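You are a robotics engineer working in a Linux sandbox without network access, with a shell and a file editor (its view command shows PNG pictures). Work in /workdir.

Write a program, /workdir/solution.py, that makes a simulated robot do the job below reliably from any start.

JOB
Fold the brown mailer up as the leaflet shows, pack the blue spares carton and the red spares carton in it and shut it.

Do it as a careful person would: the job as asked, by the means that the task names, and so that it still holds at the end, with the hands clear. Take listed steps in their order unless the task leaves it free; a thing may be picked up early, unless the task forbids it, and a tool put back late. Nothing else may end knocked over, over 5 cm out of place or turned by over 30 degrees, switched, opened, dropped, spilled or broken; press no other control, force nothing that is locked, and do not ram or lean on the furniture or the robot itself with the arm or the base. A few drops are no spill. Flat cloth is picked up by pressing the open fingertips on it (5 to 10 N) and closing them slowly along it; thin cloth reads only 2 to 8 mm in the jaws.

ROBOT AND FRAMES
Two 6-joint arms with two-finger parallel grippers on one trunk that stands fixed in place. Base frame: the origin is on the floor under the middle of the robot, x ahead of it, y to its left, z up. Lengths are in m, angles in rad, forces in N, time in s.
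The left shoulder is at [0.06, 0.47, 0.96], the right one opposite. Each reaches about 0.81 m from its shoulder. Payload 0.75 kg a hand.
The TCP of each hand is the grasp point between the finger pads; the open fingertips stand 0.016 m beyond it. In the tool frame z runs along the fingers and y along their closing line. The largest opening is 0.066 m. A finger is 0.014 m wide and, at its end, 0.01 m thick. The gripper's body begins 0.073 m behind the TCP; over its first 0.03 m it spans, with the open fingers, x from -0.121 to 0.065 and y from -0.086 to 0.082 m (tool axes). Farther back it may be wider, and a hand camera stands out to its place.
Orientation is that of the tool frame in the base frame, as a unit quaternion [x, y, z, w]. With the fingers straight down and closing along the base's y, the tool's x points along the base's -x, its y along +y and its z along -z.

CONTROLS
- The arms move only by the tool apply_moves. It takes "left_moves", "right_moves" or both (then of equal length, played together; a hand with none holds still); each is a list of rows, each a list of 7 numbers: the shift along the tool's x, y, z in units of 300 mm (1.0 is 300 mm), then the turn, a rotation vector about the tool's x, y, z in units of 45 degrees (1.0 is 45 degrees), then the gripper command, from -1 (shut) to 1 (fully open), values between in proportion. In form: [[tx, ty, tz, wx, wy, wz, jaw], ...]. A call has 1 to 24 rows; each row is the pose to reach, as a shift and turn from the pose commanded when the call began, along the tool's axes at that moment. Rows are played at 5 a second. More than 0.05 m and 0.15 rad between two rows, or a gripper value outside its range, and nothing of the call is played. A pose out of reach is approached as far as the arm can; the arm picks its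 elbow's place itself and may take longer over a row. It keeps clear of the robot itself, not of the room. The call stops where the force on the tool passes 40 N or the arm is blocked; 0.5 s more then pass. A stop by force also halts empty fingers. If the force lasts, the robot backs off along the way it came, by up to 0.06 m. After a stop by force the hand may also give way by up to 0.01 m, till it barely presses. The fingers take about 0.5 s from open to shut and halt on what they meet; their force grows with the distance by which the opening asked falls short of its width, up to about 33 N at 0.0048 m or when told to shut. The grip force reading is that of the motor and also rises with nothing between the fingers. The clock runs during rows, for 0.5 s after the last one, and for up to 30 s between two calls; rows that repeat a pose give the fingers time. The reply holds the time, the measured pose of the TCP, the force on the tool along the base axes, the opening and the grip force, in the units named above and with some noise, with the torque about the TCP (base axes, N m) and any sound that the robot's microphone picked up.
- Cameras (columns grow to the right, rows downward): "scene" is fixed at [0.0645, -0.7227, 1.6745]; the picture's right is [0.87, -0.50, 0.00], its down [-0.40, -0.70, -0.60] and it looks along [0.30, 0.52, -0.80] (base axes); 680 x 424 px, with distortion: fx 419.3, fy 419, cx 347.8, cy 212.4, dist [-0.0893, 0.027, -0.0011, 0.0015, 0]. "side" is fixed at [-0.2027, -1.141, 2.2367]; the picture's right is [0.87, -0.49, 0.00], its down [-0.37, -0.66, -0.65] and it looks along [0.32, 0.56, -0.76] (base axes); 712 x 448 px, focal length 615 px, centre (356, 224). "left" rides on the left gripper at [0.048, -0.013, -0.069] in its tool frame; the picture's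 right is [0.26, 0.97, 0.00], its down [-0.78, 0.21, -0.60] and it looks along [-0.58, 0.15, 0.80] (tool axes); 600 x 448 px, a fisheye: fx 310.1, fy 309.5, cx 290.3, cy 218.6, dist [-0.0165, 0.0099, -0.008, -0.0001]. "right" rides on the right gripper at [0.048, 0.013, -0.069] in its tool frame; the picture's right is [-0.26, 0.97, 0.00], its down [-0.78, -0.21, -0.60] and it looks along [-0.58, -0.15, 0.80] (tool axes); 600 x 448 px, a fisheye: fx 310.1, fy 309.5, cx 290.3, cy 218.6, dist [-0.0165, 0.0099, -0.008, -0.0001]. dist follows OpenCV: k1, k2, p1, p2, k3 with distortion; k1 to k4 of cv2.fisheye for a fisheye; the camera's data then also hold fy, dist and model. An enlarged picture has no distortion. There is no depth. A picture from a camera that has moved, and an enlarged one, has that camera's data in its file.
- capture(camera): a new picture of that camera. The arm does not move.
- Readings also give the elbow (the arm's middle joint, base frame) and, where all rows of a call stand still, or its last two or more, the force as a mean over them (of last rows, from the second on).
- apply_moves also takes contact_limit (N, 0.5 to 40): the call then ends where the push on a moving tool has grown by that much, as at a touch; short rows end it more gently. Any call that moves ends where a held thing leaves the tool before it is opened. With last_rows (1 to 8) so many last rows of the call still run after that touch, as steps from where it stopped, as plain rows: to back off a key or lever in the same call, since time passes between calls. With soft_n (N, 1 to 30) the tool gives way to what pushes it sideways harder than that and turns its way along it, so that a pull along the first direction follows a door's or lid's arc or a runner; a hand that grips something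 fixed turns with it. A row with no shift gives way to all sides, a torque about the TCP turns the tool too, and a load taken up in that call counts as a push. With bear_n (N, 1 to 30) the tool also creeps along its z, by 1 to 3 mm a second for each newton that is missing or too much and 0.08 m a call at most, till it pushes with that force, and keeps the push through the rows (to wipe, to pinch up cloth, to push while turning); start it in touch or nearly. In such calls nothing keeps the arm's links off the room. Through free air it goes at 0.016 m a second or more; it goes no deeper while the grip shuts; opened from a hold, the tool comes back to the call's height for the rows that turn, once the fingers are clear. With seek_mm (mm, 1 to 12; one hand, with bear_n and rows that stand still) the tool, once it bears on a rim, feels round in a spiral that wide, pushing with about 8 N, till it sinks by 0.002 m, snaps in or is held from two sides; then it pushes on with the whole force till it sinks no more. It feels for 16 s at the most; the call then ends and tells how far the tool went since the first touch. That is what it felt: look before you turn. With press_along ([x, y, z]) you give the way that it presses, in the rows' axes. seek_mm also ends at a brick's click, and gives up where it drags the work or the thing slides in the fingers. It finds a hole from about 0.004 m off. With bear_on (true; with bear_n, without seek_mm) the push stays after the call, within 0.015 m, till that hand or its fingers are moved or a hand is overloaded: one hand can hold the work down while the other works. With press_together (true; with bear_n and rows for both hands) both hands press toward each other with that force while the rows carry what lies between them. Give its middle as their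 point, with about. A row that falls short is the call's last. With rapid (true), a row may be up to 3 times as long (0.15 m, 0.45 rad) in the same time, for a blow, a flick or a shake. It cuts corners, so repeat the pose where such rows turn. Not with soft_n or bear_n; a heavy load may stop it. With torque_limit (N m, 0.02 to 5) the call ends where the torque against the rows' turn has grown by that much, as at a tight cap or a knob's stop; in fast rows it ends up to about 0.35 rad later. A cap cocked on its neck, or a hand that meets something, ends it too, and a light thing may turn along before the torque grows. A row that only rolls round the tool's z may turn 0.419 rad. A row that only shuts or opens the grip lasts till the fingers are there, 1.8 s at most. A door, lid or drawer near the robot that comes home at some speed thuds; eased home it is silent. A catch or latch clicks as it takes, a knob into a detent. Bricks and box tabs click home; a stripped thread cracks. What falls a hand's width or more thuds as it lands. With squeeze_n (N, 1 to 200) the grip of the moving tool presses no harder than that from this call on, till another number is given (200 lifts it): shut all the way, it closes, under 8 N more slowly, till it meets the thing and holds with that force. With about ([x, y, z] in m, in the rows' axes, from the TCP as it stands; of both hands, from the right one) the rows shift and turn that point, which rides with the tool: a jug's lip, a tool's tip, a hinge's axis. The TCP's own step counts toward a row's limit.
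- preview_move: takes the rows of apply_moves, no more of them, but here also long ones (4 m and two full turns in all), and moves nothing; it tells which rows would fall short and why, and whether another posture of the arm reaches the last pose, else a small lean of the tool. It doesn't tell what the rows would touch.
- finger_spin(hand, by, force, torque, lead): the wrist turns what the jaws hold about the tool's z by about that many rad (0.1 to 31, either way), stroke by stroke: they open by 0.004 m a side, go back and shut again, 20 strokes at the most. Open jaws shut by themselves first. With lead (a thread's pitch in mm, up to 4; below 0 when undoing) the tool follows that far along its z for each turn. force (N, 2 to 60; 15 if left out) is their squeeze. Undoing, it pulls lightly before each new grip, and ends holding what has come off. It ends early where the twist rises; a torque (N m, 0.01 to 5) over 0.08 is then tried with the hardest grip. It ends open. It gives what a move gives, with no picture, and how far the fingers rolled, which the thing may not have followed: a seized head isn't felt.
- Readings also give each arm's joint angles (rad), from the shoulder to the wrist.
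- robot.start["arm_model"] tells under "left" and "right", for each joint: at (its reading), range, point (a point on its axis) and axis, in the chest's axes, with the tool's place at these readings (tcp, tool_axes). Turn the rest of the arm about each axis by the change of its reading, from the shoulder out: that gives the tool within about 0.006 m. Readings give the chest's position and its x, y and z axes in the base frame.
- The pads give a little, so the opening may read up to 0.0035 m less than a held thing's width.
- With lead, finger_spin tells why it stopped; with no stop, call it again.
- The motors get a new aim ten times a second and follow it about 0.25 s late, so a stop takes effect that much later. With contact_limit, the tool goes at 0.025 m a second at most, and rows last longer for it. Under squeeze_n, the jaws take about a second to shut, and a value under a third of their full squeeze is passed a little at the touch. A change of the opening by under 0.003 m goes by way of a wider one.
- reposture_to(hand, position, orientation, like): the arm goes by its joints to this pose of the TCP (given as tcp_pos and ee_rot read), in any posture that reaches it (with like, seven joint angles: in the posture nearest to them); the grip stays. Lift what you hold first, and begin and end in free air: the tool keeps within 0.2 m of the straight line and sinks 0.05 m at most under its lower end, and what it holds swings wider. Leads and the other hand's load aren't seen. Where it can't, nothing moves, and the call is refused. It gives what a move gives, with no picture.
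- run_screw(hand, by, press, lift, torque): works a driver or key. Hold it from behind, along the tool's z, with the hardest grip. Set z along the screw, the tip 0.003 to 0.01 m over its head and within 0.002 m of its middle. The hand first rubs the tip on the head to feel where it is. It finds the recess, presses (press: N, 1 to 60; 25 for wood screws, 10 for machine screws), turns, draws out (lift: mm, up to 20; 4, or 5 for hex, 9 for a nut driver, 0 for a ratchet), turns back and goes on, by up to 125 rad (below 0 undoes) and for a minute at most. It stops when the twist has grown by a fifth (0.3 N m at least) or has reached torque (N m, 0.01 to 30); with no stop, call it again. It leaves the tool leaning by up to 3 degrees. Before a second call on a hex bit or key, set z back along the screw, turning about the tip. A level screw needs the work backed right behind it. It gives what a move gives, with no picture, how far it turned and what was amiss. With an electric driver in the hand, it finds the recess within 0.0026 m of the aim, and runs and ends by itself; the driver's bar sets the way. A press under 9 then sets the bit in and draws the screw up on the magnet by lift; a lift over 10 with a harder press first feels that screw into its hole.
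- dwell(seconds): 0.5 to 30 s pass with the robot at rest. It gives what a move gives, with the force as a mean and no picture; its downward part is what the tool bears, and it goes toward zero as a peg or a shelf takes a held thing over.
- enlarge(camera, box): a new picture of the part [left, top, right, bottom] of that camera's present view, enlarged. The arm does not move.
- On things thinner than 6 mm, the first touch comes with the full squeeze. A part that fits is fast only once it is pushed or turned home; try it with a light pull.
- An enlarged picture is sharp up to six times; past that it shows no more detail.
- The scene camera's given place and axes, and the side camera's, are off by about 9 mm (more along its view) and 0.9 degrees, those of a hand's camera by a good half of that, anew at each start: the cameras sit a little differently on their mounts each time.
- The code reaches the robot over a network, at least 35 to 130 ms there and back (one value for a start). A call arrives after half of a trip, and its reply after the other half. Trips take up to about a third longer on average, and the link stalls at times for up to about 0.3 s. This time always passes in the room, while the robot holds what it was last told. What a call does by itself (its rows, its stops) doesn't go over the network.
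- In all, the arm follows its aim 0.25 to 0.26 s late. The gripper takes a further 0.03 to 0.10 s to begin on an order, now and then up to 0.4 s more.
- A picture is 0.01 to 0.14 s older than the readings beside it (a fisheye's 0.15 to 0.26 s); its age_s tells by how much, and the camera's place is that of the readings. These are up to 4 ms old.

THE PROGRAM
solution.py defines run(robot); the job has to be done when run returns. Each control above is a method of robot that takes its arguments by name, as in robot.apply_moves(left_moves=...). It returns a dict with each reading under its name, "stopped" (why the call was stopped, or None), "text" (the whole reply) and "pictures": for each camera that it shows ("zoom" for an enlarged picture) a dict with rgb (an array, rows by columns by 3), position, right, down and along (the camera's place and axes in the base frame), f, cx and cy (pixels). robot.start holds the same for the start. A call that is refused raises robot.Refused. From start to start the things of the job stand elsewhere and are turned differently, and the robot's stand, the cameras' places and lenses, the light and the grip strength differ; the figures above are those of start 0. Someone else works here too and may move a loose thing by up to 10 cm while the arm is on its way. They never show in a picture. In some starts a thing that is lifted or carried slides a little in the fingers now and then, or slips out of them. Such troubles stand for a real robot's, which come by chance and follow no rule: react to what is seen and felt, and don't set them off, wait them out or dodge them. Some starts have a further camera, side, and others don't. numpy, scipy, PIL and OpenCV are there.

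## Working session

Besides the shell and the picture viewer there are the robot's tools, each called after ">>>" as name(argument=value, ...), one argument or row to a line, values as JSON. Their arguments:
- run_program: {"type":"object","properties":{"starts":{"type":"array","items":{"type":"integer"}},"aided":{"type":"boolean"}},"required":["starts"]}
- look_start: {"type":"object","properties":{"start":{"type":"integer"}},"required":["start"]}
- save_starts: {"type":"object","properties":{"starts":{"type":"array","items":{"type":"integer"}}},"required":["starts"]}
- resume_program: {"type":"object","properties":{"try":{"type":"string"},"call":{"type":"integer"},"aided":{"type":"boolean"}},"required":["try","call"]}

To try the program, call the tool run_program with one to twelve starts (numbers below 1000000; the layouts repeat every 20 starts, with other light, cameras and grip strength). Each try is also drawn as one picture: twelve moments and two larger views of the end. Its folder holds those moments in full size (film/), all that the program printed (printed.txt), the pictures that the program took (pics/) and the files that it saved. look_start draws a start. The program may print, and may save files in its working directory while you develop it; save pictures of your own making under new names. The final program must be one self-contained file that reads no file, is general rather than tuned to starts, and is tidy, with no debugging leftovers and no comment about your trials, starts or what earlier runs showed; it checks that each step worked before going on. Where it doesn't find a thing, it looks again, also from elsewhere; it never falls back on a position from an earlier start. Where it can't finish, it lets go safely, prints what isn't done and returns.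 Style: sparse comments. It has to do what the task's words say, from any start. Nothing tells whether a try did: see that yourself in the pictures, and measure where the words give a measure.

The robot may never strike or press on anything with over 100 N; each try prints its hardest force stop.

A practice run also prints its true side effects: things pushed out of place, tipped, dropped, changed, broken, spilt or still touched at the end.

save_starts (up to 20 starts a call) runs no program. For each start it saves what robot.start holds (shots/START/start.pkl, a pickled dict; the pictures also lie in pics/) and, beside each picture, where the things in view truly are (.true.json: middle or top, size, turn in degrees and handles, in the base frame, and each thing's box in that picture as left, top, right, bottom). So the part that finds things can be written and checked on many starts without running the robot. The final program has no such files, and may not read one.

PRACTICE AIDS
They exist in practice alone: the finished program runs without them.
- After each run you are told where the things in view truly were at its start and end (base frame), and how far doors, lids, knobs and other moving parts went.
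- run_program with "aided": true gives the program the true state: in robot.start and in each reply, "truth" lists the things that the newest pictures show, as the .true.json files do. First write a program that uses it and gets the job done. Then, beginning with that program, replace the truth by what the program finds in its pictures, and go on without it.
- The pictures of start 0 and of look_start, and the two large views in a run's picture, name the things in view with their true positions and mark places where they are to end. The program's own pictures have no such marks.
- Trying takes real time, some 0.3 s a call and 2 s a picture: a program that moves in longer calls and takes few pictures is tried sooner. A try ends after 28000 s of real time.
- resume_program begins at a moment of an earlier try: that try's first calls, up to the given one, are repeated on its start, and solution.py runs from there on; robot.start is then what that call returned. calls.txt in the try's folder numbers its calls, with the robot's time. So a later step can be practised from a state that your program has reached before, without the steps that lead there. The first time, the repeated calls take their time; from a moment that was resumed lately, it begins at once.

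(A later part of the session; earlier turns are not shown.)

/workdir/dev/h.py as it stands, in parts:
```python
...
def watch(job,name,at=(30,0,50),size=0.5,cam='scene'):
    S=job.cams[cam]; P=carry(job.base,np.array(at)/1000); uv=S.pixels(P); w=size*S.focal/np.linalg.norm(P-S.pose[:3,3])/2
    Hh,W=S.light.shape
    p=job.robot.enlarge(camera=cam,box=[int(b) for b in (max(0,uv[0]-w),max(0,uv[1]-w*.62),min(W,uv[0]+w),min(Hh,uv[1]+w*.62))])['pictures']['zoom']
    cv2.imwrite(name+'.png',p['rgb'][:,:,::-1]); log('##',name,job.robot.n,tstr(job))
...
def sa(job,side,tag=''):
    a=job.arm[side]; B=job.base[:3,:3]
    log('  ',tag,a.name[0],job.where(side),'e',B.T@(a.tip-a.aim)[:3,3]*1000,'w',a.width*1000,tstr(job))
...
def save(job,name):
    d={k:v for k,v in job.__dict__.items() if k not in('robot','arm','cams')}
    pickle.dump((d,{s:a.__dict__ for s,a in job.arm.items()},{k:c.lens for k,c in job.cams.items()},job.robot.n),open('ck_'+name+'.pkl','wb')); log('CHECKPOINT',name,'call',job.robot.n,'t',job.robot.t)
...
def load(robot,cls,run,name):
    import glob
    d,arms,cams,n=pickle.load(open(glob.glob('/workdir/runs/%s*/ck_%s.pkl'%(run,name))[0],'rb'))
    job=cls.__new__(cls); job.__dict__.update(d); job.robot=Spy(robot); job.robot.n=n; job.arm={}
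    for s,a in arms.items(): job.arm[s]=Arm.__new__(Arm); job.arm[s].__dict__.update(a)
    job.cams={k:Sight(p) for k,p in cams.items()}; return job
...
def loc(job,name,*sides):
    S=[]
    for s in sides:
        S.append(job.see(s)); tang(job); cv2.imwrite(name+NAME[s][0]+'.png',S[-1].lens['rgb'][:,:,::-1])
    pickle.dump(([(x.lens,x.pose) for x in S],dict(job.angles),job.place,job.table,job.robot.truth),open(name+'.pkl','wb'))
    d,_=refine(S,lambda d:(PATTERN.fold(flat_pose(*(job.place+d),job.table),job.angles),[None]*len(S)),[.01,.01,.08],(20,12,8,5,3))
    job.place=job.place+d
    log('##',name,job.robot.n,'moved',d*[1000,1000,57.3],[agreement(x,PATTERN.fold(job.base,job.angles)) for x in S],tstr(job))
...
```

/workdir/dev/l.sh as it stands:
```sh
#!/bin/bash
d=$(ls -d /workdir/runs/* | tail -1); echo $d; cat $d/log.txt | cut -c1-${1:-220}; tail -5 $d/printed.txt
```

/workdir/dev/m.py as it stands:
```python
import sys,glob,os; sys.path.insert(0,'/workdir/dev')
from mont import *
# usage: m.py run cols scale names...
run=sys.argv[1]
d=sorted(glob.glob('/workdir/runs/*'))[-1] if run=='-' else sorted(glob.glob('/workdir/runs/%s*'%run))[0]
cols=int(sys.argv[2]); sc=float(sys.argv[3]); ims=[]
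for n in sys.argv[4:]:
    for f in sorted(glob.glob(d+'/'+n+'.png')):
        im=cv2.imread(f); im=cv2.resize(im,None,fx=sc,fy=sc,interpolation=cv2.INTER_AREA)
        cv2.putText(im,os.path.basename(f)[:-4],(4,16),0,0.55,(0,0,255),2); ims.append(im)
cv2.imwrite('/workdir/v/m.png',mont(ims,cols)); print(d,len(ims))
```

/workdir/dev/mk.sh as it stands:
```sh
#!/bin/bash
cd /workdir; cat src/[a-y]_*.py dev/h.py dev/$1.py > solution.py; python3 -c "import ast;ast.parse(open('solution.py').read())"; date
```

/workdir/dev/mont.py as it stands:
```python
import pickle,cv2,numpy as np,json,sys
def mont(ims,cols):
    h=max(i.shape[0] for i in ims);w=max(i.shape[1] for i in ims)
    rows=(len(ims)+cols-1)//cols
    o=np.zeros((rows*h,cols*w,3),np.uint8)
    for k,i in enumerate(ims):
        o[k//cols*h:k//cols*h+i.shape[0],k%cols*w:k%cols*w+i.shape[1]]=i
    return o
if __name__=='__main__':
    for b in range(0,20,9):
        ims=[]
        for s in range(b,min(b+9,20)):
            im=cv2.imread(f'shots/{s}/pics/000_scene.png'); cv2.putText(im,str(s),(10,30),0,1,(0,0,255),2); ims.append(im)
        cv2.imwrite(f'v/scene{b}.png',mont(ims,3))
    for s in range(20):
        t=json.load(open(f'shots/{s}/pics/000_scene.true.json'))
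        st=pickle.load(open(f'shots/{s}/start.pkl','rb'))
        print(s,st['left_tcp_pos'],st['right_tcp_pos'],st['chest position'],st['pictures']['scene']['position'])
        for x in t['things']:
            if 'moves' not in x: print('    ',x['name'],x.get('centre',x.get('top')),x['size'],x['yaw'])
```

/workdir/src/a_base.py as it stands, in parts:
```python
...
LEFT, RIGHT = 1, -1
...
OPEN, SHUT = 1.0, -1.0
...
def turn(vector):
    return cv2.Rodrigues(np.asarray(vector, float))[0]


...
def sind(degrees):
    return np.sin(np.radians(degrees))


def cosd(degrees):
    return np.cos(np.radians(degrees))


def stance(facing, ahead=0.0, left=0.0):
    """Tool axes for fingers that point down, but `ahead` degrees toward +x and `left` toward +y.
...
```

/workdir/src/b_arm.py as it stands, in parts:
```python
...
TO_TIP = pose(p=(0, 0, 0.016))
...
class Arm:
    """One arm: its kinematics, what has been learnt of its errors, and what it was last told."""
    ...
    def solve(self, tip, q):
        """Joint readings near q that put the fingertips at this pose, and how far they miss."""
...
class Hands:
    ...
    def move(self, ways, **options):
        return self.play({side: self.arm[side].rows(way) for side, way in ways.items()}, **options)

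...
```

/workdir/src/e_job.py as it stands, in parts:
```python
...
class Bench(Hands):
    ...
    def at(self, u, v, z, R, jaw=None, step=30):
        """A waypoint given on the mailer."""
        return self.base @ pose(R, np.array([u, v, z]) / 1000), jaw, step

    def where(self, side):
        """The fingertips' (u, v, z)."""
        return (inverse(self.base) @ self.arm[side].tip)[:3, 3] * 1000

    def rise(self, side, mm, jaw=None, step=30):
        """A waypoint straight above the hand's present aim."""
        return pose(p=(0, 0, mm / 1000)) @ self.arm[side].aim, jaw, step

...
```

View /workdir/start0/pics/000_scene.png

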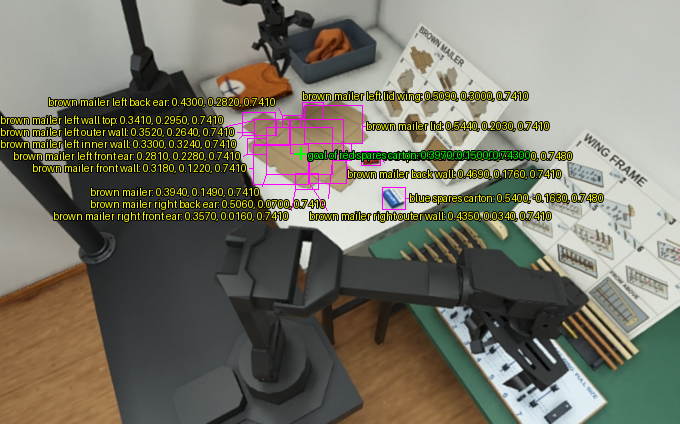

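```bash
cd /workdir; ls runs; ls runs/020*; ls v | head -80; dev/l.sh 170 | head -70; cat dev/dry.py dev/grip.py
```

```text
002_start5
003_start5
004_start5
005_start13
006_start13
007_start13
008_start13
009_start13
010_start13
011_start13
012_start19
013_start19
014_start19
015_start19
016_start19
017_start10
017_start19
018_start19
019_start19
020_start19
a.png
b0.png
b1.png
calls.txt
ck_lift.pkl
film
film.png
g.pkl
gl.png
log.txt
pics
printed.txt
solution.py
blank.png
leaf.png
log.txt
m.png
rect.png
rect0.png
scene0.png
scene18.png
scene9.png
/workdir/runs/020_start19
## a 63   | box err -4 1 -0.1 tilt 0
    l [273.1, 46.7, 1.8] e [-2.9, 1.7, 2.8] w 0.1   | box err -4 2 -0.1 tilt 0
    l [270.0, 48.6, 3.7] e [7.0, 3.6, 2.5] w 0.1   | box err -5 2 0.9 tilt 0
   3 l [269.5, 48.7, 13.1] e [3.8, 3.7, 0.6] w 0.1 B=2 Lid=2  | box err -5 2 0.9 tilt 0
   6 l [268.8, 49.0, 22.8] e [3.9, 4.0, -0.5] w 0.1 B=4 Lid=3  | box err -5 2 0.9 tilt 0
   9 l [267.5, 49.2, 33.6] e [4.0, 4.2, -0.3] w 0.1 B=5 Lid=4  | box err -5 2 0.9 tilt 0
   12 l [264.9, 49.7, 44.0] e [3.4, 4.7, -0.5] w 0.1 B=7 Lid=6  | box err -5 2 0.9 tilt 0
   15 l [259.5, 45.6, 55.4] e [0.5, 0.6, 0.5] w 0.1   | box err -5 2 0.9 tilt 0
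   18 l [256.9, 46.4, 64.9] e [0.9, 1.4, -0.4] w 0.1   | box err -5 2 0.9 tilt 0
   21 l [253.5, 46.2, 74.8] e [1.2, 1.2, -0.6] w 0.1   | box err -5 2 0.9 tilt 0
   24 l [248.6, 45.6, 85.7] e [0.3, 0.6, 0.3] w 0.1   | box err -5 2 0.9 tilt 0
   27 l [244.3, 46.1, 94.8] e [0.7, 1.1, -0.3] w 0.1   | box err -5 2 0.9 tilt 0
   30 l [239.0, 45.5, 104.7] e [0.5, 0.5, 0.2] w 0.1   | box err -5 2 0.9 tilt 0
   33 l [233.0, 45.5, 113.8] e [0.1, 0.5, 0.1] w 0.1   | box err -5 2 0.9 tilt 0
   36 l [227.6, 44.4, 122.8] e [0.8, -0.6, 0.2] w 0.1   | box err -5 2 0.9 tilt 0
   39 l [221.1, 44.3, 131.1] e [0.9, -0.7, -0.0] w 0.1   | box err -5 2 0.9 tilt 0
## b0 79   | box err -5 2 0.9 tilt 0
    l [278.0, 44.7, 72.6] e [-1.3, -0.3, -0.2] w 0.1   | box err -5 2 0.9 tilt 0
    l [273.8, 44.6, 1.9] e [-2.2, -0.4, 2.9] w 0.1   | box err -5 2 0.9 tilt 0
    l [269.2, 46.9, 4.3] e [6.2, 1.9, 3.0] w 0.1   | box err -6 3 0.9 tilt 0
   3 l [268.5, 47.2, 13.5] e [3.7, 2.2, 0.9] w 0.1 B=2 Lid=2  | box err -6 3 1.9 tilt 0
   9 l [262.0, 45.2, 35.3] e [-0.4, 0.2, 1.5] w 0.1   | box err -6 3 1.9 tilt 0
   15 l [258.0, 45.5, 56.3] e [-0.1, 0.5, 1.5] w 0.1   | box err -6 3 1.9 tilt 0
   21 l [251.0, 45.8, 75.2] e [-0.5, 0.8, 0.0] w 0.1   | box err -6 3 1.9 tilt 0
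   27 l [242.4, 45.6, 95.2] e [-0.3, 0.6, 0.6] w 0.1   | box err -6 3 1.9 tilt 0
   33 l [231.9, 46.2, 113.9] e [-0.1, 1.2, 0.7] w 0.1   | box err -6 3 1.9 tilt 0
   39 l [218.6, 45.4, 131.0] e [-0.8, 0.4, 0.4] w 0.1   | box err -6 3 1.9 tilt 0
   45 l [204.8, 45.3, 146.5] e [-0.3, 0.3, 0.0] w 0.1   | box err -6 3 1.9 tilt 0
   51 l [188.6, 44.0, 159.9] e [-0.6, -1.0, -0.9] w 0.1   | box err -6 3 1.9 tilt 0
   57 l [171.1, 43.5, 173.6] e [-0.8, -1.5, 0.2] w 0.1   | box err -6 3 1.9 tilt 0
   63 l [153.1, 42.5, 184.6] e [-0.3, -2.5, 0.5] w 0.1   | box err -6 3 1.9 tilt 0
## b1 94   | box err -6 3 1.9 tilt 0
    l [279.0, 45.1, 72.1] e [-0.2, 0.1, -0.8] w 0.1   | box err -6 3 1.9 tilt 0
## g 97 moved [-2.2, 1.7, 0.8] [(181, 195)]   | box err -4 2 1.1 tilt 0
CHECKPOINT lift call 97 t 146.4
"""dry run of solution.py: reach, wrist posture, clearances. usage: dry.py [x y yaw]"""
import os,sys,pickle; os.chdir('/workdir/v')
exec(open('/workdir/solution.py').read()); exec(open('/workdir/dev/grip.py').read())
DRY=True
_g=np.mgrid[-110:262:4,-218:219:4].reshape(2,-1).T/1000; _g=np.column_stack([_g,np.zeros(len(_g))]); _o=PATTERN.panel_at(_g)
CP=np.vstack([_g[_o>=0],PATTERN.points]); CO=np.r_[_o[_o>=0],PATTERN.owners]
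def boxdist(P,b):
    lo=np.array(b[0::2]); hi=np.array(b[1::2]); d=np.maximum(lo-P,P-hi)
    return np.where((d<0).all(1),d.max(1),np.linalg.norm(np.maximum(d,0),axis=1))
def boxpts(b,n=5): return np.stack(np.meshgrid(*[np.linspace(b[2*k],b[2*k+1],max(2,int((b[2*k+1]-b[2*k])/12)+2)) for k in range(3)]),-1).reshape(-1,3)
def parts(jaw): return {**BODY,**fingers((jaw+1)*33)}
def nm(n): return n if isinstance(n,str) else NAME[n[1]][0]+'.'+n[0]
def card_gap(j,T,jaw,angles=None,which=None):
    poses=PATTERN.fold(j.base,j.angles if angles is None else angles); M=poses[CO]; P=np.einsum('nij,nj->ni',M[:,:3,:3],CP)+M[:,:3,3]
    Q=carry(inverse(T),P)*1000; out=[]
    for n,b in parts(jaw).items():
        if which and not which(n): continue
        d=boxdist(Q,b); k=d.argmin(); out.append((round(d[k]-1.5),n,nm(PATTERN.names[CO[k]])))
    return min(out)
def hand_gap(Ta,ja,Tb,jb):
    P=np.vstack([boxpts(b) for b in parts(ja).values()]); Q=carry(inverse(Tb)@Ta,P/1000)*1000
    return min((round(boxdist(Q,b).min()),n) for n,b in parts(jb).items())
def play(j,rows,**o):
    n=max(len(r) for r in rows.values()); hh=(999,); rep={}
    for k in range(n):
        cur={s:(j.arm[s].trace[min(k,len(j.arm[s].trace)-1)] if s in rows and j.arm[s].trace else (j.arm[s].q,j.arm[s].jaw)) for s in SIDES}
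        T={s:j.arm[s].forward(cur[s][0]+j.arm[s].offsets) for s in SIDES}
        hh=min(hh,hand_gap(T[LEFT],cur[LEFT][1],T[RIGHT],cur[RIGHT][1]))
        for s in rows:
            P=carry(T[s],np.vstack([boxpts(b) for b in BODY.values()])/1000)
            rep.setdefault(s,[]).append((cur[s][0],card_gap(j,T[s],cur[s][1],which=lambda n:n in BODY),card_gap(j,T[s],cur[s][1],which=lambda n:n not in BODY),P[:,2].min()-j.table,P[:,0].min()))
    txt=''
    for s,r in rep.items():
        Q=np.degrees([x[0] for x in r]); a=j.arm[s]
        txt+=' | %s ->%s q3>%d q4 %d..%d q5>%d q6 %d..%d body%s fing%s z%d x%.2f'%(NAME[s][0],((inverse(j.base)@a.aim)[:3,3]*1000).round().astype(int).tolist(),Q[:,2].min(),Q[:,3].min(),Q[:,3].max(),np.abs(Q[:,4]).min(),Q[:,5].min(),Q[:,5].max(),min(x[1] for x in r),min(x[2] for x in r),min(x[3] for x in r)*1000,min(x[4] for x in r))
        a.joints=a.q.copy(); a.reading=a.forward(a.q); a.width=(a.jaw+1)*.033; a.trace=[]
    print('%2d hh%d'%(n,hh[0])+txt.replace("'",'').replace(', ',',')); j.reply={'stopped':None,'text':''}; return True
_rows=Arm.rows; _cmd=Arm.command
def command(a,q):
    a.trace=getattr(a,'trace',[])+[(q,a.jaw)]; return _cmd(a,q)
Arm.command=command; Arm.trace=[]; Hands.play=play; Hands.settle=lambda *a,**k:None
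def jump(j,side,tip,like=None):
    a=j.arm[side]; q0=a.q; q,m=a.solve(tip,a.q if like is None else like); assert m<.002,'jump out of reach'
    for k in range(1,11): a.command(q0+(q-q0)*k/10)
    a.aim=tip; print('J',end=''); play(j,{side:[0]*10})
Hands.jump=jump
def _no(*a,**k): pass
watch=hand=st=sa=save=loc=snap=_no
log=lambda *a:print('   #',*a)
_load=load
def load(robot,cls,run,name):
    j=_load(robot,cls,run,name)
    if len(sys.argv)>3: j.place=np.array([float(sys.argv[1]),float(sys.argv[2]),np.radians(float(sys.argv[3]))])
    return j
class Fake:
    start=pickle.load(open('/workdir/shots/19/start.pkl','rb')); Refused=Exception
if __name__=='__main__': run(Fake())
# boxes in tool frame (mm, TCP origin): x0,x1,y0,y1,z0,z1
BODY={'rail':(-32,32,-86,86,-100,-73),'mid':(-36,36,-35,35,-125,-73),'bigcam':(-121,-68,-24,24,-135,-88),'arm':(-70,-30,-14,14,-130,-100),'smallcam':(38,65,-22,22,-92,-66),'wrist':(-22,22,-28,28,-215,-125)}
def fingers(w):
    out={}
    for s in(1,-1):
        for k,(z0,z1,hx,t) in enumerate([(0,16,7,10),(-20,0,11,14),(-42,-20,17,21),(-73,-42,25,28)]):
            y=sorted([s*w/2,s*(w/2+t)]); out['f%d%d'%(s,k)]=(-hx,hx,*y,z0,z1)
    return out
```

```bash
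cd /workdir; python3 dev/m.py - 2 0.8 a b0 b1 gl; ls -la v/leaf.png
```

```text
/workdir/runs/020_start19 4
-rw-r--r-- 1 agent agent 3623123 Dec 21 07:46 v/leaf.png
```

View /workdir/v/m.png

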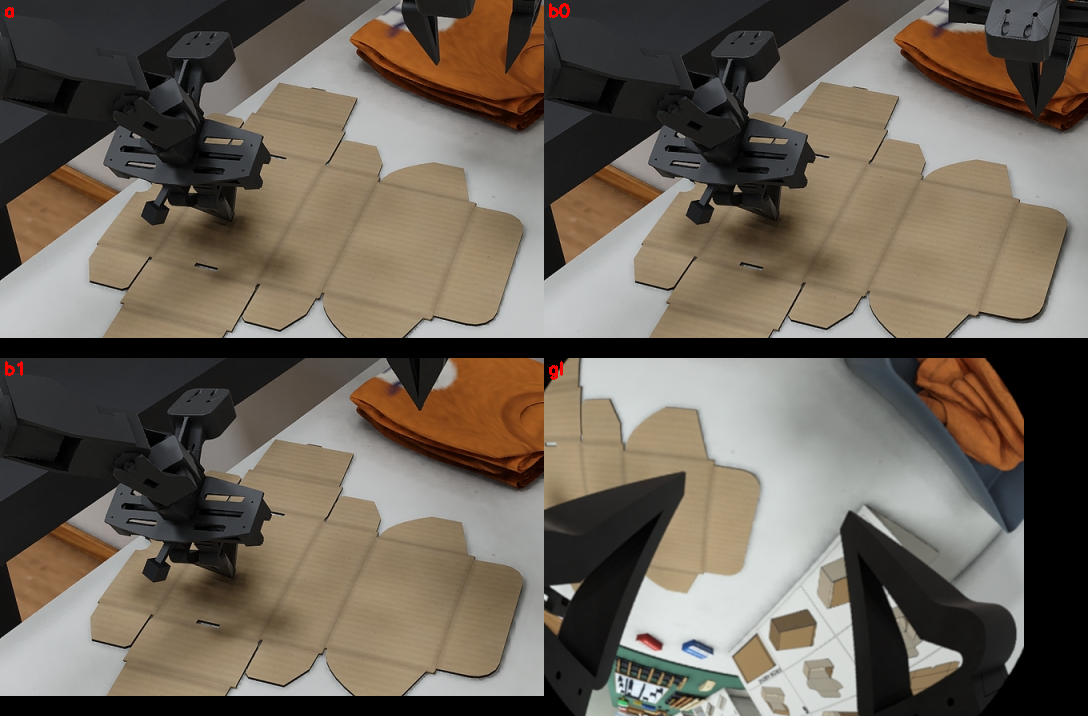

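View /workdir/v/leaf.png

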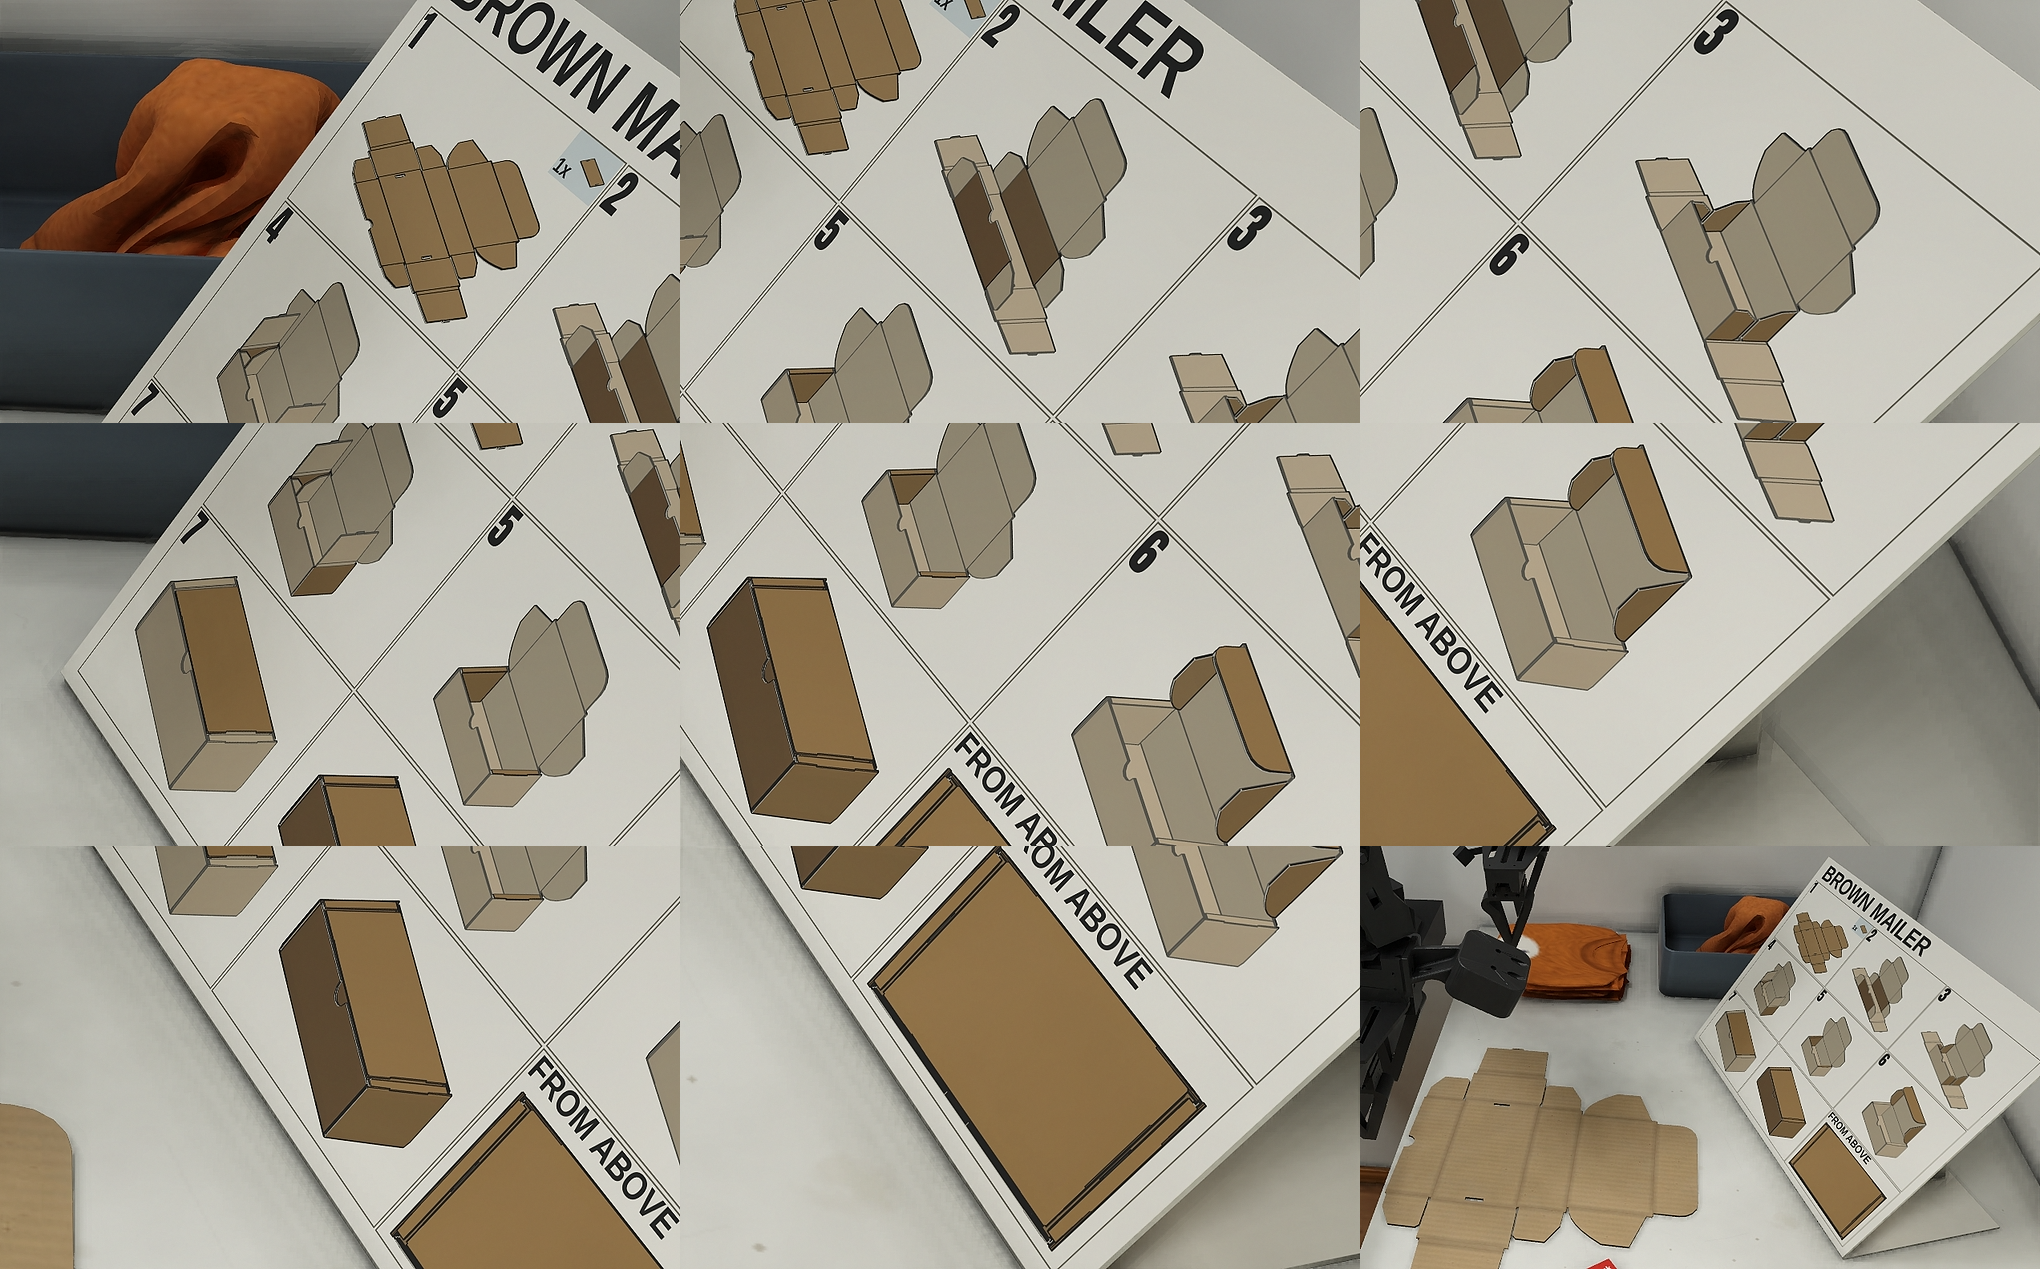

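```bash
cd /workdir; cat > dev/x2.py <<'EOF'
def run(robot):
    j=load(robot,Bench,'019','held')
    Rl=stance(-90,3,-3)
    j.move({LEFT:[j.at(276,45,40,Rl,SHUT),j.at(276,45,8,Rl,step=10),j.at(276,45,-2.5,Rl,step=3)]}); sa(j,LEFT); z=j.where(LEFT)[2]
    j.move({LEFT:[j.at(263,45,-2.5,Rl,step=3)]}); sa(j,LEFT)
    def A(t,r,step=30): return j.at(51.5+9+r*cosd(t),45,z-2+r*sind(t),Rl,step=step)
    j.move({LEFT:[A(0,203,2)]}); sa(j,LEFT)
    j.move({LEFT:[A(1,203,2)]}); sa(j,LEFT)
    for t0 in (3,15,27,39,51,63):
        j.move({LEFT:[A(t,203) for t in range(t0,t0+12,3)]}); sa(j,LEFT,t0+9)
    watch(j,'b')
    j.move({LEFT:[A(t,204) for t in range(69,35,-6)]+[A(34,230,8)]}); sa(j,LEFT)
    watch(j,'c')
    j.move({LEFT:[j.at(240,150,190,stance(-90,5,0),OPEN)]}); loc(j,'g',LEFT)
    save(j,'lift')
EOF
dev/mk.sh x2
```

```text
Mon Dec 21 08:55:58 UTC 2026
```

>>> resume_program(
  try="019_start19",
  call=62,
  aided=true,
)

```text
start 19: the program ran to its end; ended at 128 s after 15 calls; force stops 0; side effects: mailer is still touched; picture: runs/021_start19/film.png
truly, at the start (base frame, m): brown mailer middle [0.351, 0.015, 0.741], turned -65.0 degrees; blue spares carton middle [0.625, -0.107, 0.748], turned 157.0 degrees; brown mailer inside top [0.354, 0.017, 0.743], turned -65.0 degrees; red spares carton middle [0.524, -0.144, 0.748], turned -38.0 degrees; brown mailer right inner wall middle [0.429, -0.154, 0.741], turned to -0.0 degrees (shut 90.0, open 0.0); brown mailer right wall top middle [0.416, -0.126, 0.741], turned to -0.0 degrees (shut 90.0, open 0.0); brown mailer right outer wall middle [0.402, -0.096, 0.741], turned to -0.0 degrees (shut 90.0, open 0.0); brown mailer right front ear middle [0.326, -0.12, 0.741], turned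 to -0.0 degrees (shut 90.0, open 0.0); fifth rib middle [0.459, -0.373, 0.762], turned 0.0 degrees; third rib middle [0.491, -0.369, 0.762], turned 0.0 degrees; brown mailer left outer wall middle [0.3, 0.126, 0.741], turned to -0.0 degrees (shut 90.0, open 0.0); brown mailer right back ear middle [0.47, -0.054, 0.741], turned to 0.0 degrees (shut 90.0, open 0.0); brown mailer left wall top middle [0.286, 0.156, 0.741], turned to -0.0 degrees (shut 90.0, open 0.0); brown mailer left back ear middle [0.376, 0.15, 0.741], turned to 0.0 degrees (shut 90.0, open 0.0); brown mailer left inner wall middle [0.273, 0.184, 0.741], turned to -0.0 degrees (shut 90.0, open 0.0); seventh rib middle [0.523, -0.377, 0.762], turned 0.0 degrees
truly, at the end (base frame, m): brown mailer middle [0.337, 0.137, 0.741], turned -73.0 degrees; blue spares carton middle [0.625, -0.107, 0.748], turned 157.0 degrees; brown mailer inside top [0.341, 0.139, 0.743], turned -73.0 degrees; red spares carton middle [0.524, -0.144, 0.748], turned -38.0 degrees; brown mailer front wall middle [0.26, 0.114, 0.742], turned to 0.1 degrees (shut 90.0, open 0.0); brown mailer back wall middle [0.414, 0.161, 0.741], turned to -0.0 degrees (shut 90.0, open 0.0); brown mailer right outer wall middle [0.373, 0.02, 0.742], turned to 0.0 degrees (shut 90.0, open 0.0); brown mailer right front ear middle [0.294, 0.007, 0.742], turned to 0.1 degrees (shut 90.0, open 0.0); brown mailer right back ear middle [0.446, 0.053, 0.742], turned to 0.1 degrees (shut 90.0, open 0.0); brown mailer right wall top middle [0.382, -0.011, 0.742], turned to 0.9 degrees (shut 90.0, open 0.0); brown mailer left outer wall middle [0.301, 0.255, 0.742], turned to 0.0 degrees (shut 90.0, open 0.0); brown mailer left front ear middle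 [0.228, 0.222, 0.742], turned to 0.1 degrees (shut 90.0, open 0.0); brown mailer left back ear middle [0.379, 0.268, 0.742], turned to 0.1 degrees (shut 90.0, open 0.0); brown mailer right inner wall middle [0.392, -0.041, 0.742], turned to 0.0 degrees (shut 90.0, open 0.0); brown mailer lid middle [0.489, 0.184, 0.742], turned to 0.6 degrees (shut 90.0, open 0.0); brown mailer left wall top middle [0.291, 0.285, 0.742], turned to 0.5 degrees (shut 90.0, open 0.0)
truly, parts that move: brown mailer right inner wall turns from 90 (shut) to 0 (open) degrees: -0 at the start, -0 to -0 on the way, 0 at the end; brown mailer right wall top turns from 90 (shut) to 0 (open) degrees: -0 at the start, -0 to 0.9 on the way, 0.9 at the end; brown mailer right outer wall turns from 90 (shut) to 0 (open) degrees: -0 at the start, -0 to -0 on the way, 0 at the end; brown mailer right front ear turns from 90 (shut) to 0 (open) degrees: -0 at the start, -0 to 0.1 on the way, 0.1 at the end; brown mailer left outer wall turns from 90 (shut) to 0 (open) degrees: -0 at the start, -0 to -0 on the way, 0 at the end; brown mailer right back ear turns from 90 (shut) to 0 (open) degrees: 0 at the start, 0 to 0.1 on the way, 0.1 at the end; brown mailer left wall top turns from 90 (shut) to 0 (open) degrees: -0 at the start, -0 to 0.5 on the way, 0.5 at the end; brown mailer left back ear turns from 90 (shut) to 0 (open) degrees: 0 at the start, 0 to 0.1 on the way, 0.1 at the end
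```

```bash
cd /workdir; dev/l.sh 170
```

```text
/workdir/runs/021_start19
    l [272.6, 46.8, 1.7] e [-3.4, 1.8, 4.2] w 0.0   | box err -4 2 -0.1 tilt 0
    l [271.0, 47.7, 2.1] e [8.0, 2.7, 4.6] w 0.0   | box err -4 2 0.9 tilt 0
    l [270.3, 48.9, 2.9] e [6.8, 3.9, 3.2] w 0.0   | box err -5 2 0.9 tilt 0
    l [270.3, 48.4, 5.3] e [6.8, 3.4, 2.1] w 0.0   | box err -5 2 0.9 tilt 0
   12 l [265.1, 50.8, 42.0] e [6.1, 5.8, 0.1] w 0.0 B=6 Lid=6  | box err -5 2 0.9 tilt 0
   24 l [249.3, 48.0, 82.2] e [3.3, 3.0, -0.0] w 0.0   | box err -5 2 0.9 tilt 0
   36 l [225.7, 45.5, 120.6] e [1.0, 0.5, 1.6] w 0.0   | box err -5 2 0.9 tilt 0
   48 l [196.0, 44.8, 151.3] e [-0.3, -0.2, 0.8] w 0.0   | box err -5 2 0.9 tilt 0
   60 l [162.3, 45.6, 175.2] e [0.3, 0.6, -0.2] w 0.0   | box err -5 2 0.9 tilt 0
   72 l [123.7, 44.3, 192.5] e [0.5, -0.7, -0.2] w 0.0   | box err -5 2 0.9 tilt 0
## b 73   | box err -5 2 0.9 tilt 0
    l [252.0, 45.0, 127.6] e [0.8, -0.0, -0.7] w 0.0   | box err -5 2 0.9 tilt 0
## c 75   | box err -5 2 0.9 tilt 0
## g 77 moved [-1.8, 5.4, 0.7] [(185, 203)]   | box err -3 -3 0.2 tilt 0
CHECKPOINT lift call 77 t 127.6
```

```bash
cd /workdir; cat runs/019*/log.txt | cut -c1-190 | tail -22; sed -n '/^def run/,$p' runs/019*/solution.py; cat dev/e3.py dev/e4.py | cut -c1-220
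```

```text
## a 60 moved [9.7, -2.6, -2.4] [(43, 181), (131, 191)]   | box err -6 -0 1.4 tilt 0
    r tip [-1.1, -11.9, 7.0] err [3.9, 3.1, 9.0] F [-7.9, -8.2, 7.7] w 0.2 q [62, 58, 57, 13, 38, -50]
## a 62 moved [2.4, 2.3, 0.5] [(232, 250)]   | box err -5 2 0.9 tilt 0
CHECKPOINT held call 62 t 107.7
    l tip [272.7, 45.8, 7.5] err [-1.3, 0.8, -0.5] F [-0.4, 0.7, 2.5] w 0.1 q [22, 54, 61, -2, 61, -55]
   settle l tip [272.7, 45.9, 5.5] err [-1.3, 0.9, -2.5] F [-10.6, 9.2, 2.4] w 0.1 q [22, 55, 61, -2, 61, -55]
   settle l tip [274.0, 43.9, 7.7] err [-0.0, -1.1, -0.3] F [6.7, -4.2, -5.0] w 0.1 q [22, 54, 60, -2, 61, -54]
   settle l tip [271.9, 46.6, 5.6] err [-2.1, 1.6, -2.4] F [12.1, -10.4, -4.4] w 0.1 q [22, 54, 61, -2, 61, -55]
    l tip [271.8, 47.7, 2.2] err [-2.2, 2.7, 3.2] F [-15.1, 11.1, 13.5] w 0.1 q [22, 55, 61, -2, 61, -55]
    l tip [270.2, 48.3, 2.6] err [6.2, 3.3, 0.7] F [14.0, -8.6, -5.1] w 0.1 q [22, 54, 63, -2, 59, -54]
## b 69   | box err -5 3 0.9 tilt 0
    l tip [262.5, 48.7, 55.8] err [4.9, 3.7, 0.9] F [2.2, -1.1, -4.2] w 0.1 q [21, 50, 58, 2, 71, -57]
## c 71 B=9 Lid=8 T=2  | box err -5 3 0.9 tilt 0
    l tip [218.6, 43.9, 131.4] err [-0.5, -1.1, 0.8] F [13.7, -9.9, -1.6] w 0.1 q [23, 44, 56, 7, 86, -56]
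## d 73 B=3 Lid=-2  | box err -5 3 0.9 tilt 0
    l tip [133.3, 43.7, 191.7] err [0.1, -1.3, 0.0] F [10.1, -9.5, -0.2] w 0.1 q [28, 29, 72, 9, 87, -51]
## e 75 B=3 Lid=-2  | box err -5 3 0.9 tilt 0
## f 77 B=3 Lid=-2  | box err -5 3 0.9 tilt 0
## g 78 moved [-2.3, 4.5, 0.2] [(208, 238)] B=3 Lid=-2  | box err -3 -1 0.7 tilt 0
CHECKPOINT lift call 78 t 128.0
def run(robot):
    j=load(robot,Bench,'015','flat')
    drag2(j,(0.33,0.135,np.radians(18))); loc(j,'a',LEFT,RIGHT)
    Rh=stance(90,12,24); Rl=stance(-90,6,-3)
    j.move({RIGHT:[j.at(-5,-15,70,Rh,SHUT),j.at(-5,-15,16,Rh,step=15),j.at(-5,-15,-2,Rh,step=4)],LEFT:[j.at(180,150,110,stance(-90,5,0),OPEN)]}); st(j,RIGHT)
    loc(j,'a',LEFT); save(j,'held')
    j.move({LEFT:[j.at(274,45,40,Rl,SHUT),j.at(274,45,8,Rl,step=10)]}); st(j,LEFT)
    for k in range(3): j.settle(LEFT,tries=1); st(j,LEFT,'settle')
    j.move({LEFT:[j.at(274,45,-1,Rl,step=2)]}); st(j,LEFT); z=j.where(LEFT)[2]
    j.move({LEFT:[j.at(264,45,z-.3,Rl,step=2)]}); st(j,LEFT); watch(j,'b')
    def A(t,r,step=30): return j.at(51.5+9+r*cosd(t),45,z+r*sind(t),stance(-90,max(6-t/3,-10),-3),step=step)
    j.move({LEFT:[A(3,204,2)]+[A(t,204) for t in range(6,16,3)]}); st(j,LEFT); watch(j,'c')
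    j.move({LEFT:[A(t,204) for t in range(18,40,3)]}); st(j,LEFT); watch(j,'d')
    j.move({LEFT:[A(t,203) for t in range(42,70,3)]}); st(j,LEFT); watch(j,'e')
    j.move({LEFT:[A(t,203) for t in range(66,39,-3)]+[A(36,225,8),j.at(200,130,170,stance(-90,5,0),OPEN)]}); watch(j,'f'); loc(j,'g',LEFT)
    save(j,'lift')
def run(robot):
    g=Bot(robot,DQ13); g.setB(.3168,.0323,np.radians(12.1)); W=g.W
    pl=W(20,50,60)
    g.mv(left=[(pl,tilted('left',pl,30),-1)],right=[(W(75,-160,80),)])
    g.mv(left=[(W(20,50,12),),(W(20,50,4),None,None,.003)]); g.st('left')
    g.setB(.318,.029,np.radians(12.1))
    Rr=frame(g.D(0,0,-1),g.D(0,1,0))
    F=lambda v,z:W(75,v-9,z)
    g.mv(right=[(F(-146,40),Rr,-1),(F(-146,12),),(F(-146,0),None,None,.003),(F(-131,0),None,None,.002),(F(-131,8),None,None,.002)]); g.st('right')
    A=lambda r,a:F(-90-r*np.cos(np.radians(a)),r*np.sin(np.radians(a)))
    for k,top in enumerate((90,120,150,175)):
        g.mv(right=[(A(41,a),) for a in range(15 if k==0 else 30,top+1,5)]); g.st('right'); hl(g,'right','a%d0'%k)
        g.mv(right=[(A(41,a),) for a in range(top,59,-10)]+[(F(-150,35),),(F(-150,15),)]); hl(g,'right','a%d1'%k)
        if k==3:
            robot.dwell(seconds=10); hl(g,'right','a%d2'%k);robot.dwell(seconds=30); hl(g,'right','a%d3'%k)
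def run(robot):
    g=Rig(robot); K={h:Kin(robot.start,h) for h in H}
    P={'left':np.array([.30,.25,1.0]),'right':np.array([.30,-.22,1.0])}
    for h in H:
        R=tilted(h,P[h],0)
        g.r=robot.reposture_to(hand=h,position=P[h].tolist(),orientation=Rot.from_matrix(R).as_quat().tolist()); g.cmd[h]=(P[h],R)
        log(g.r['text'][:200].replace('\n','|')); g.show(h)
    rng=np.random.default_rng(1); q={h:joints(g.r,h) for h in H}; data=[]
    for k in range(26):
        paths={}
        for h,s in zip(H,(1,-1)):
            if k%2==0:
                p=np.array([rng.uniform(.26,.42),rng.uniform(.17,.27) if s>0 else rng.uniform(-.2,-.1),rng.uniform(.83,.95)])
                R=tilted(h,p,rng.uniform(-5,25),rng.uniform(-50,50))@rv([rng.uniform(-.3,.3),0,0])
                paths[h]=g.line(h,[(p,R,-1 if k%4 else 1)],0.03)
            else:
                p,R=g.cmd[h]; p=p+unit(rng.normal(size=3))*rng.choice([.003,.008,.02])
                paths[h]=g.line(h,[(p,R,None)],0.004)
        g.play(paths)
        for h in H:
            qs=[]
            for p,R,j in paths[h]:
                q[h],e=K[h].ik(p,R,q[h]); qs.append(q[h])
            data.append((h,np.array(qs),joints(g.r,h),g.r[h+'_ft_force']))
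            if k%2==0 and k<16: g.cap(h,'c%s%02d'%(h[0],k))
        if any('reach' in x for x in g.r): log(k,'REACH')
    pickle.dump(data,open('track.pkl','wb'))
    c=robot.start['pictures']['scene']; P=np.array([0.42,-0.15,0.95]); d=unit(P-c['position'])
    z=unit(np.array([0,0,-1.])); side=unit(np.cross(z,d)); dh=np.cross(side,z)
    for i,(y,j) in enumerate([(side,1),(side,-1),(dh,-1)]):
        if y[1]<0: y=-y
        R=frame(z,y); g.go('right',P,R,j); g.go('right'); g.zoom('scene',P-R[:,2]*0.09,0.45,'g%d'%i)
```

```bash
cd /workdir; cat > dev/x4.py <<'EOF'
def run(robot):
    j=load(robot,Bench,'019','held')
    a=j.arm[LEFT]; data=[]; rng=np.random.default_rng(0)
    def rec():
        r=j.reply; qc,_=Arm.solve(a,a.sent@TO_TIP,a.q); 
        data.append((a.sent,a.reading,a.joints,np.array(r['left_ft_force']),np.array(r['left_ft_torque']),r['stopped']))
    for (u,v,R) in ((285,45,stance(-90,3,-3)),(20,40,stance(0,0,-25)),(-40,150,stance(-40,-10,0))):
        j.move({LEFT:[j.at(u,v,100,R,SHUT)]}); rec()
        j.move({LEFT:[j.at(u,v,12,R,step=20),j.at(u,v,-4,R,step=4),(None,None,4),(None,None,4)]}); rec()
        for k in range(9):
            d=rng.uniform(-7,7,2); Rk=turn(rng.normal(size=3)*.015)@R
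            j.move({LEFT:[j.at(u+d[0],v+d[1],rng.uniform(-8,0),Rk,step=8),(None,None,4),(None,None,4)]}); rec()
        j.move({LEFT:[j.rise(LEFT,15,step=5),j.rise(LEFT,100)]}); rec()
    pickle.dump((a.__dict__,data),open('stiff.pkl','wb'))
EOF
dev/mk.sh x4
```

```text
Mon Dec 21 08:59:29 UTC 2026
```

>>> resume_program(
  try="019_start19",
  call=62,
)

```text
start 19: the program ran to its end; ended at 164 s after 36 calls; force stops 1, the hardest at 40 N; side effects: mailer is still touched; picture: runs/022_start19/film.png
truly, at the start (base frame, m): brown mailer middle [0.351, 0.015, 0.741], turned -65.0 degrees; blue spares carton middle [0.625, -0.107, 0.748], turned 157.0 degrees; brown mailer inside top [0.354, 0.017, 0.743], turned -65.0 degrees; red spares carton middle [0.524, -0.144, 0.748], turned -38.0 degrees; brown mailer right inner wall middle [0.429, -0.154, 0.741], turned to -0.0 degrees (shut 90.0, open 0.0); brown mailer right wall top middle [0.416, -0.126, 0.741], turned to -0.0 degrees (shut 90.0, open 0.0); brown mailer right outer wall middle [0.402, -0.096, 0.741], turned to -0.0 degrees (shut 90.0, open 0.0); brown mailer right front ear middle [0.326, -0.12, 0.741], turned to -0.0 degrees (shut 90.0, open 0.0); fifth rib middle [0.459, -0.373, 0.762], turned 0.0 degrees; third rib middle [0.491, -0.369, 0.762], turned 0.0 degrees; brown mailer left outer wall middle [0.3, 0.126, 0.741], turned to -0.0 degrees (shut 90.0, open 0.0); brown mailer right back ear middle [0.47, -0.054, 0.741], turned to 0.0 degrees (shut 90.0, open 0.0); brown mailer left wall top middle [0.286, 0.156, 0.741], turned to -0.0 degrees (shut 90.0, open 0.0); brown mailer left back ear middle [0.376, 0.15, 0.741], turned to 0.0 degrees (shut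 90.0, open 0.0); brown mailer left inner wall middle [0.273, 0.184, 0.741], turned to -0.0 degrees (shut 90.0, open 0.0); seventh rib middle [0.523, -0.377, 0.762], turned 0.0 degrees
truly, at the end (base frame, m): brown mailer middle [0.35, 0.129, 0.741], turned -75.0 degrees; blue spares carton middle [0.625, -0.107, 0.748], turned 157.0 degrees; brown mailer inside top [0.354, 0.13, 0.743], turned -75.0 degrees; red spares carton middle [0.524, -0.144, 0.748], turned -38.0 degrees; brown mailer front wall middle [0.273, 0.108, 0.742], turned to 0.6 degrees (shut 90.0, open 0.0); brown mailer back wall middle [0.428, 0.15, 0.741], turned to -0.0 degrees (shut 90.0, open 0.0); brown mailer right outer wall middle [0.382, 0.011, 0.742], turned to 0.0 degrees (shut 90.0, open 0.0); brown mailer right front ear middle [0.303, 0.0, 0.742], turned to 0.3 degrees (shut 90.0, open 0.0); brown mailer left wall top middle [0.309, 0.278, 0.742], turned to -0.2 degrees (shut 90.0, open 0.0); brown mailer left inner wall middle [0.301, 0.309, 0.742], turned to 0.4 degrees (shut 90.0, open 0.0); brown mailer left outer wall middle [0.318, 0.247, 0.742], turned to 0.0 degrees (shut 90.0, open 0.0); brown mailer left front ear middle [0.244, 0.217, 0.742], turned to 0.4 degrees (shut 90.0, open 0.0); brown mailer right back ear middle [0.456, 0.041, 0.742], turned to 0.4 degrees (shut 90.0, open 0.0); brown mailer right wall top middle [0.39, -0.021, 0.742], turned to 0.5 degrees (shut 90.0, open 0.0); brown mailer left back ear middle [0.397, 0.258, 0.742], turned to 0.1 degrees (shut 90.0, open 0.0); brown mailer lid middle [0.504, 0.171, 0.741], turned to 0.0 degrees (shut 90.0, open 0.0)
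truly, parts that move: brown mailer right inner wall turns from 90 (shut) to 0 (open) degrees: -0 at the start, -0 to -0 on the way, 0 at the end; brown mailer right wall top turns from 90 (shut) to 0 (open) degrees: -0 at the start, -0 to 0.9 on the way, 0.5 at the end; brown mailer right outer wall turns from 90 (shut) to 0 (open) degrees: -0 at the start, -0 to 0.2 on the way, 0 at the end; brown mailer right front ear turns from 90 (shut) to 0 (open) degrees: -0 at the start, -0 to 0.3 on the way, 0.3 at the end; brown mailer left outer wall turns from 90 (shut) to 0 (open) degrees: -0 at the start, -0.1 to 0.9 on the way, 0 at the end; brown mailer right back ear turns from 90 (shut) to 0 (open) degrees: 0 at the start, 0 to 0.5 on the way, 0.4 at the end; brown mailer left wall top turns from 90 (shut) to 0 (open) degrees: -0 at the start, -0.3 to 0.5 on the way, -0.2 at the end; brown mailer left back ear turns from 90 (shut) to 0 (open) degrees: 0 at the start, 0 to 0.1 on the way, 0.1 at the end
```

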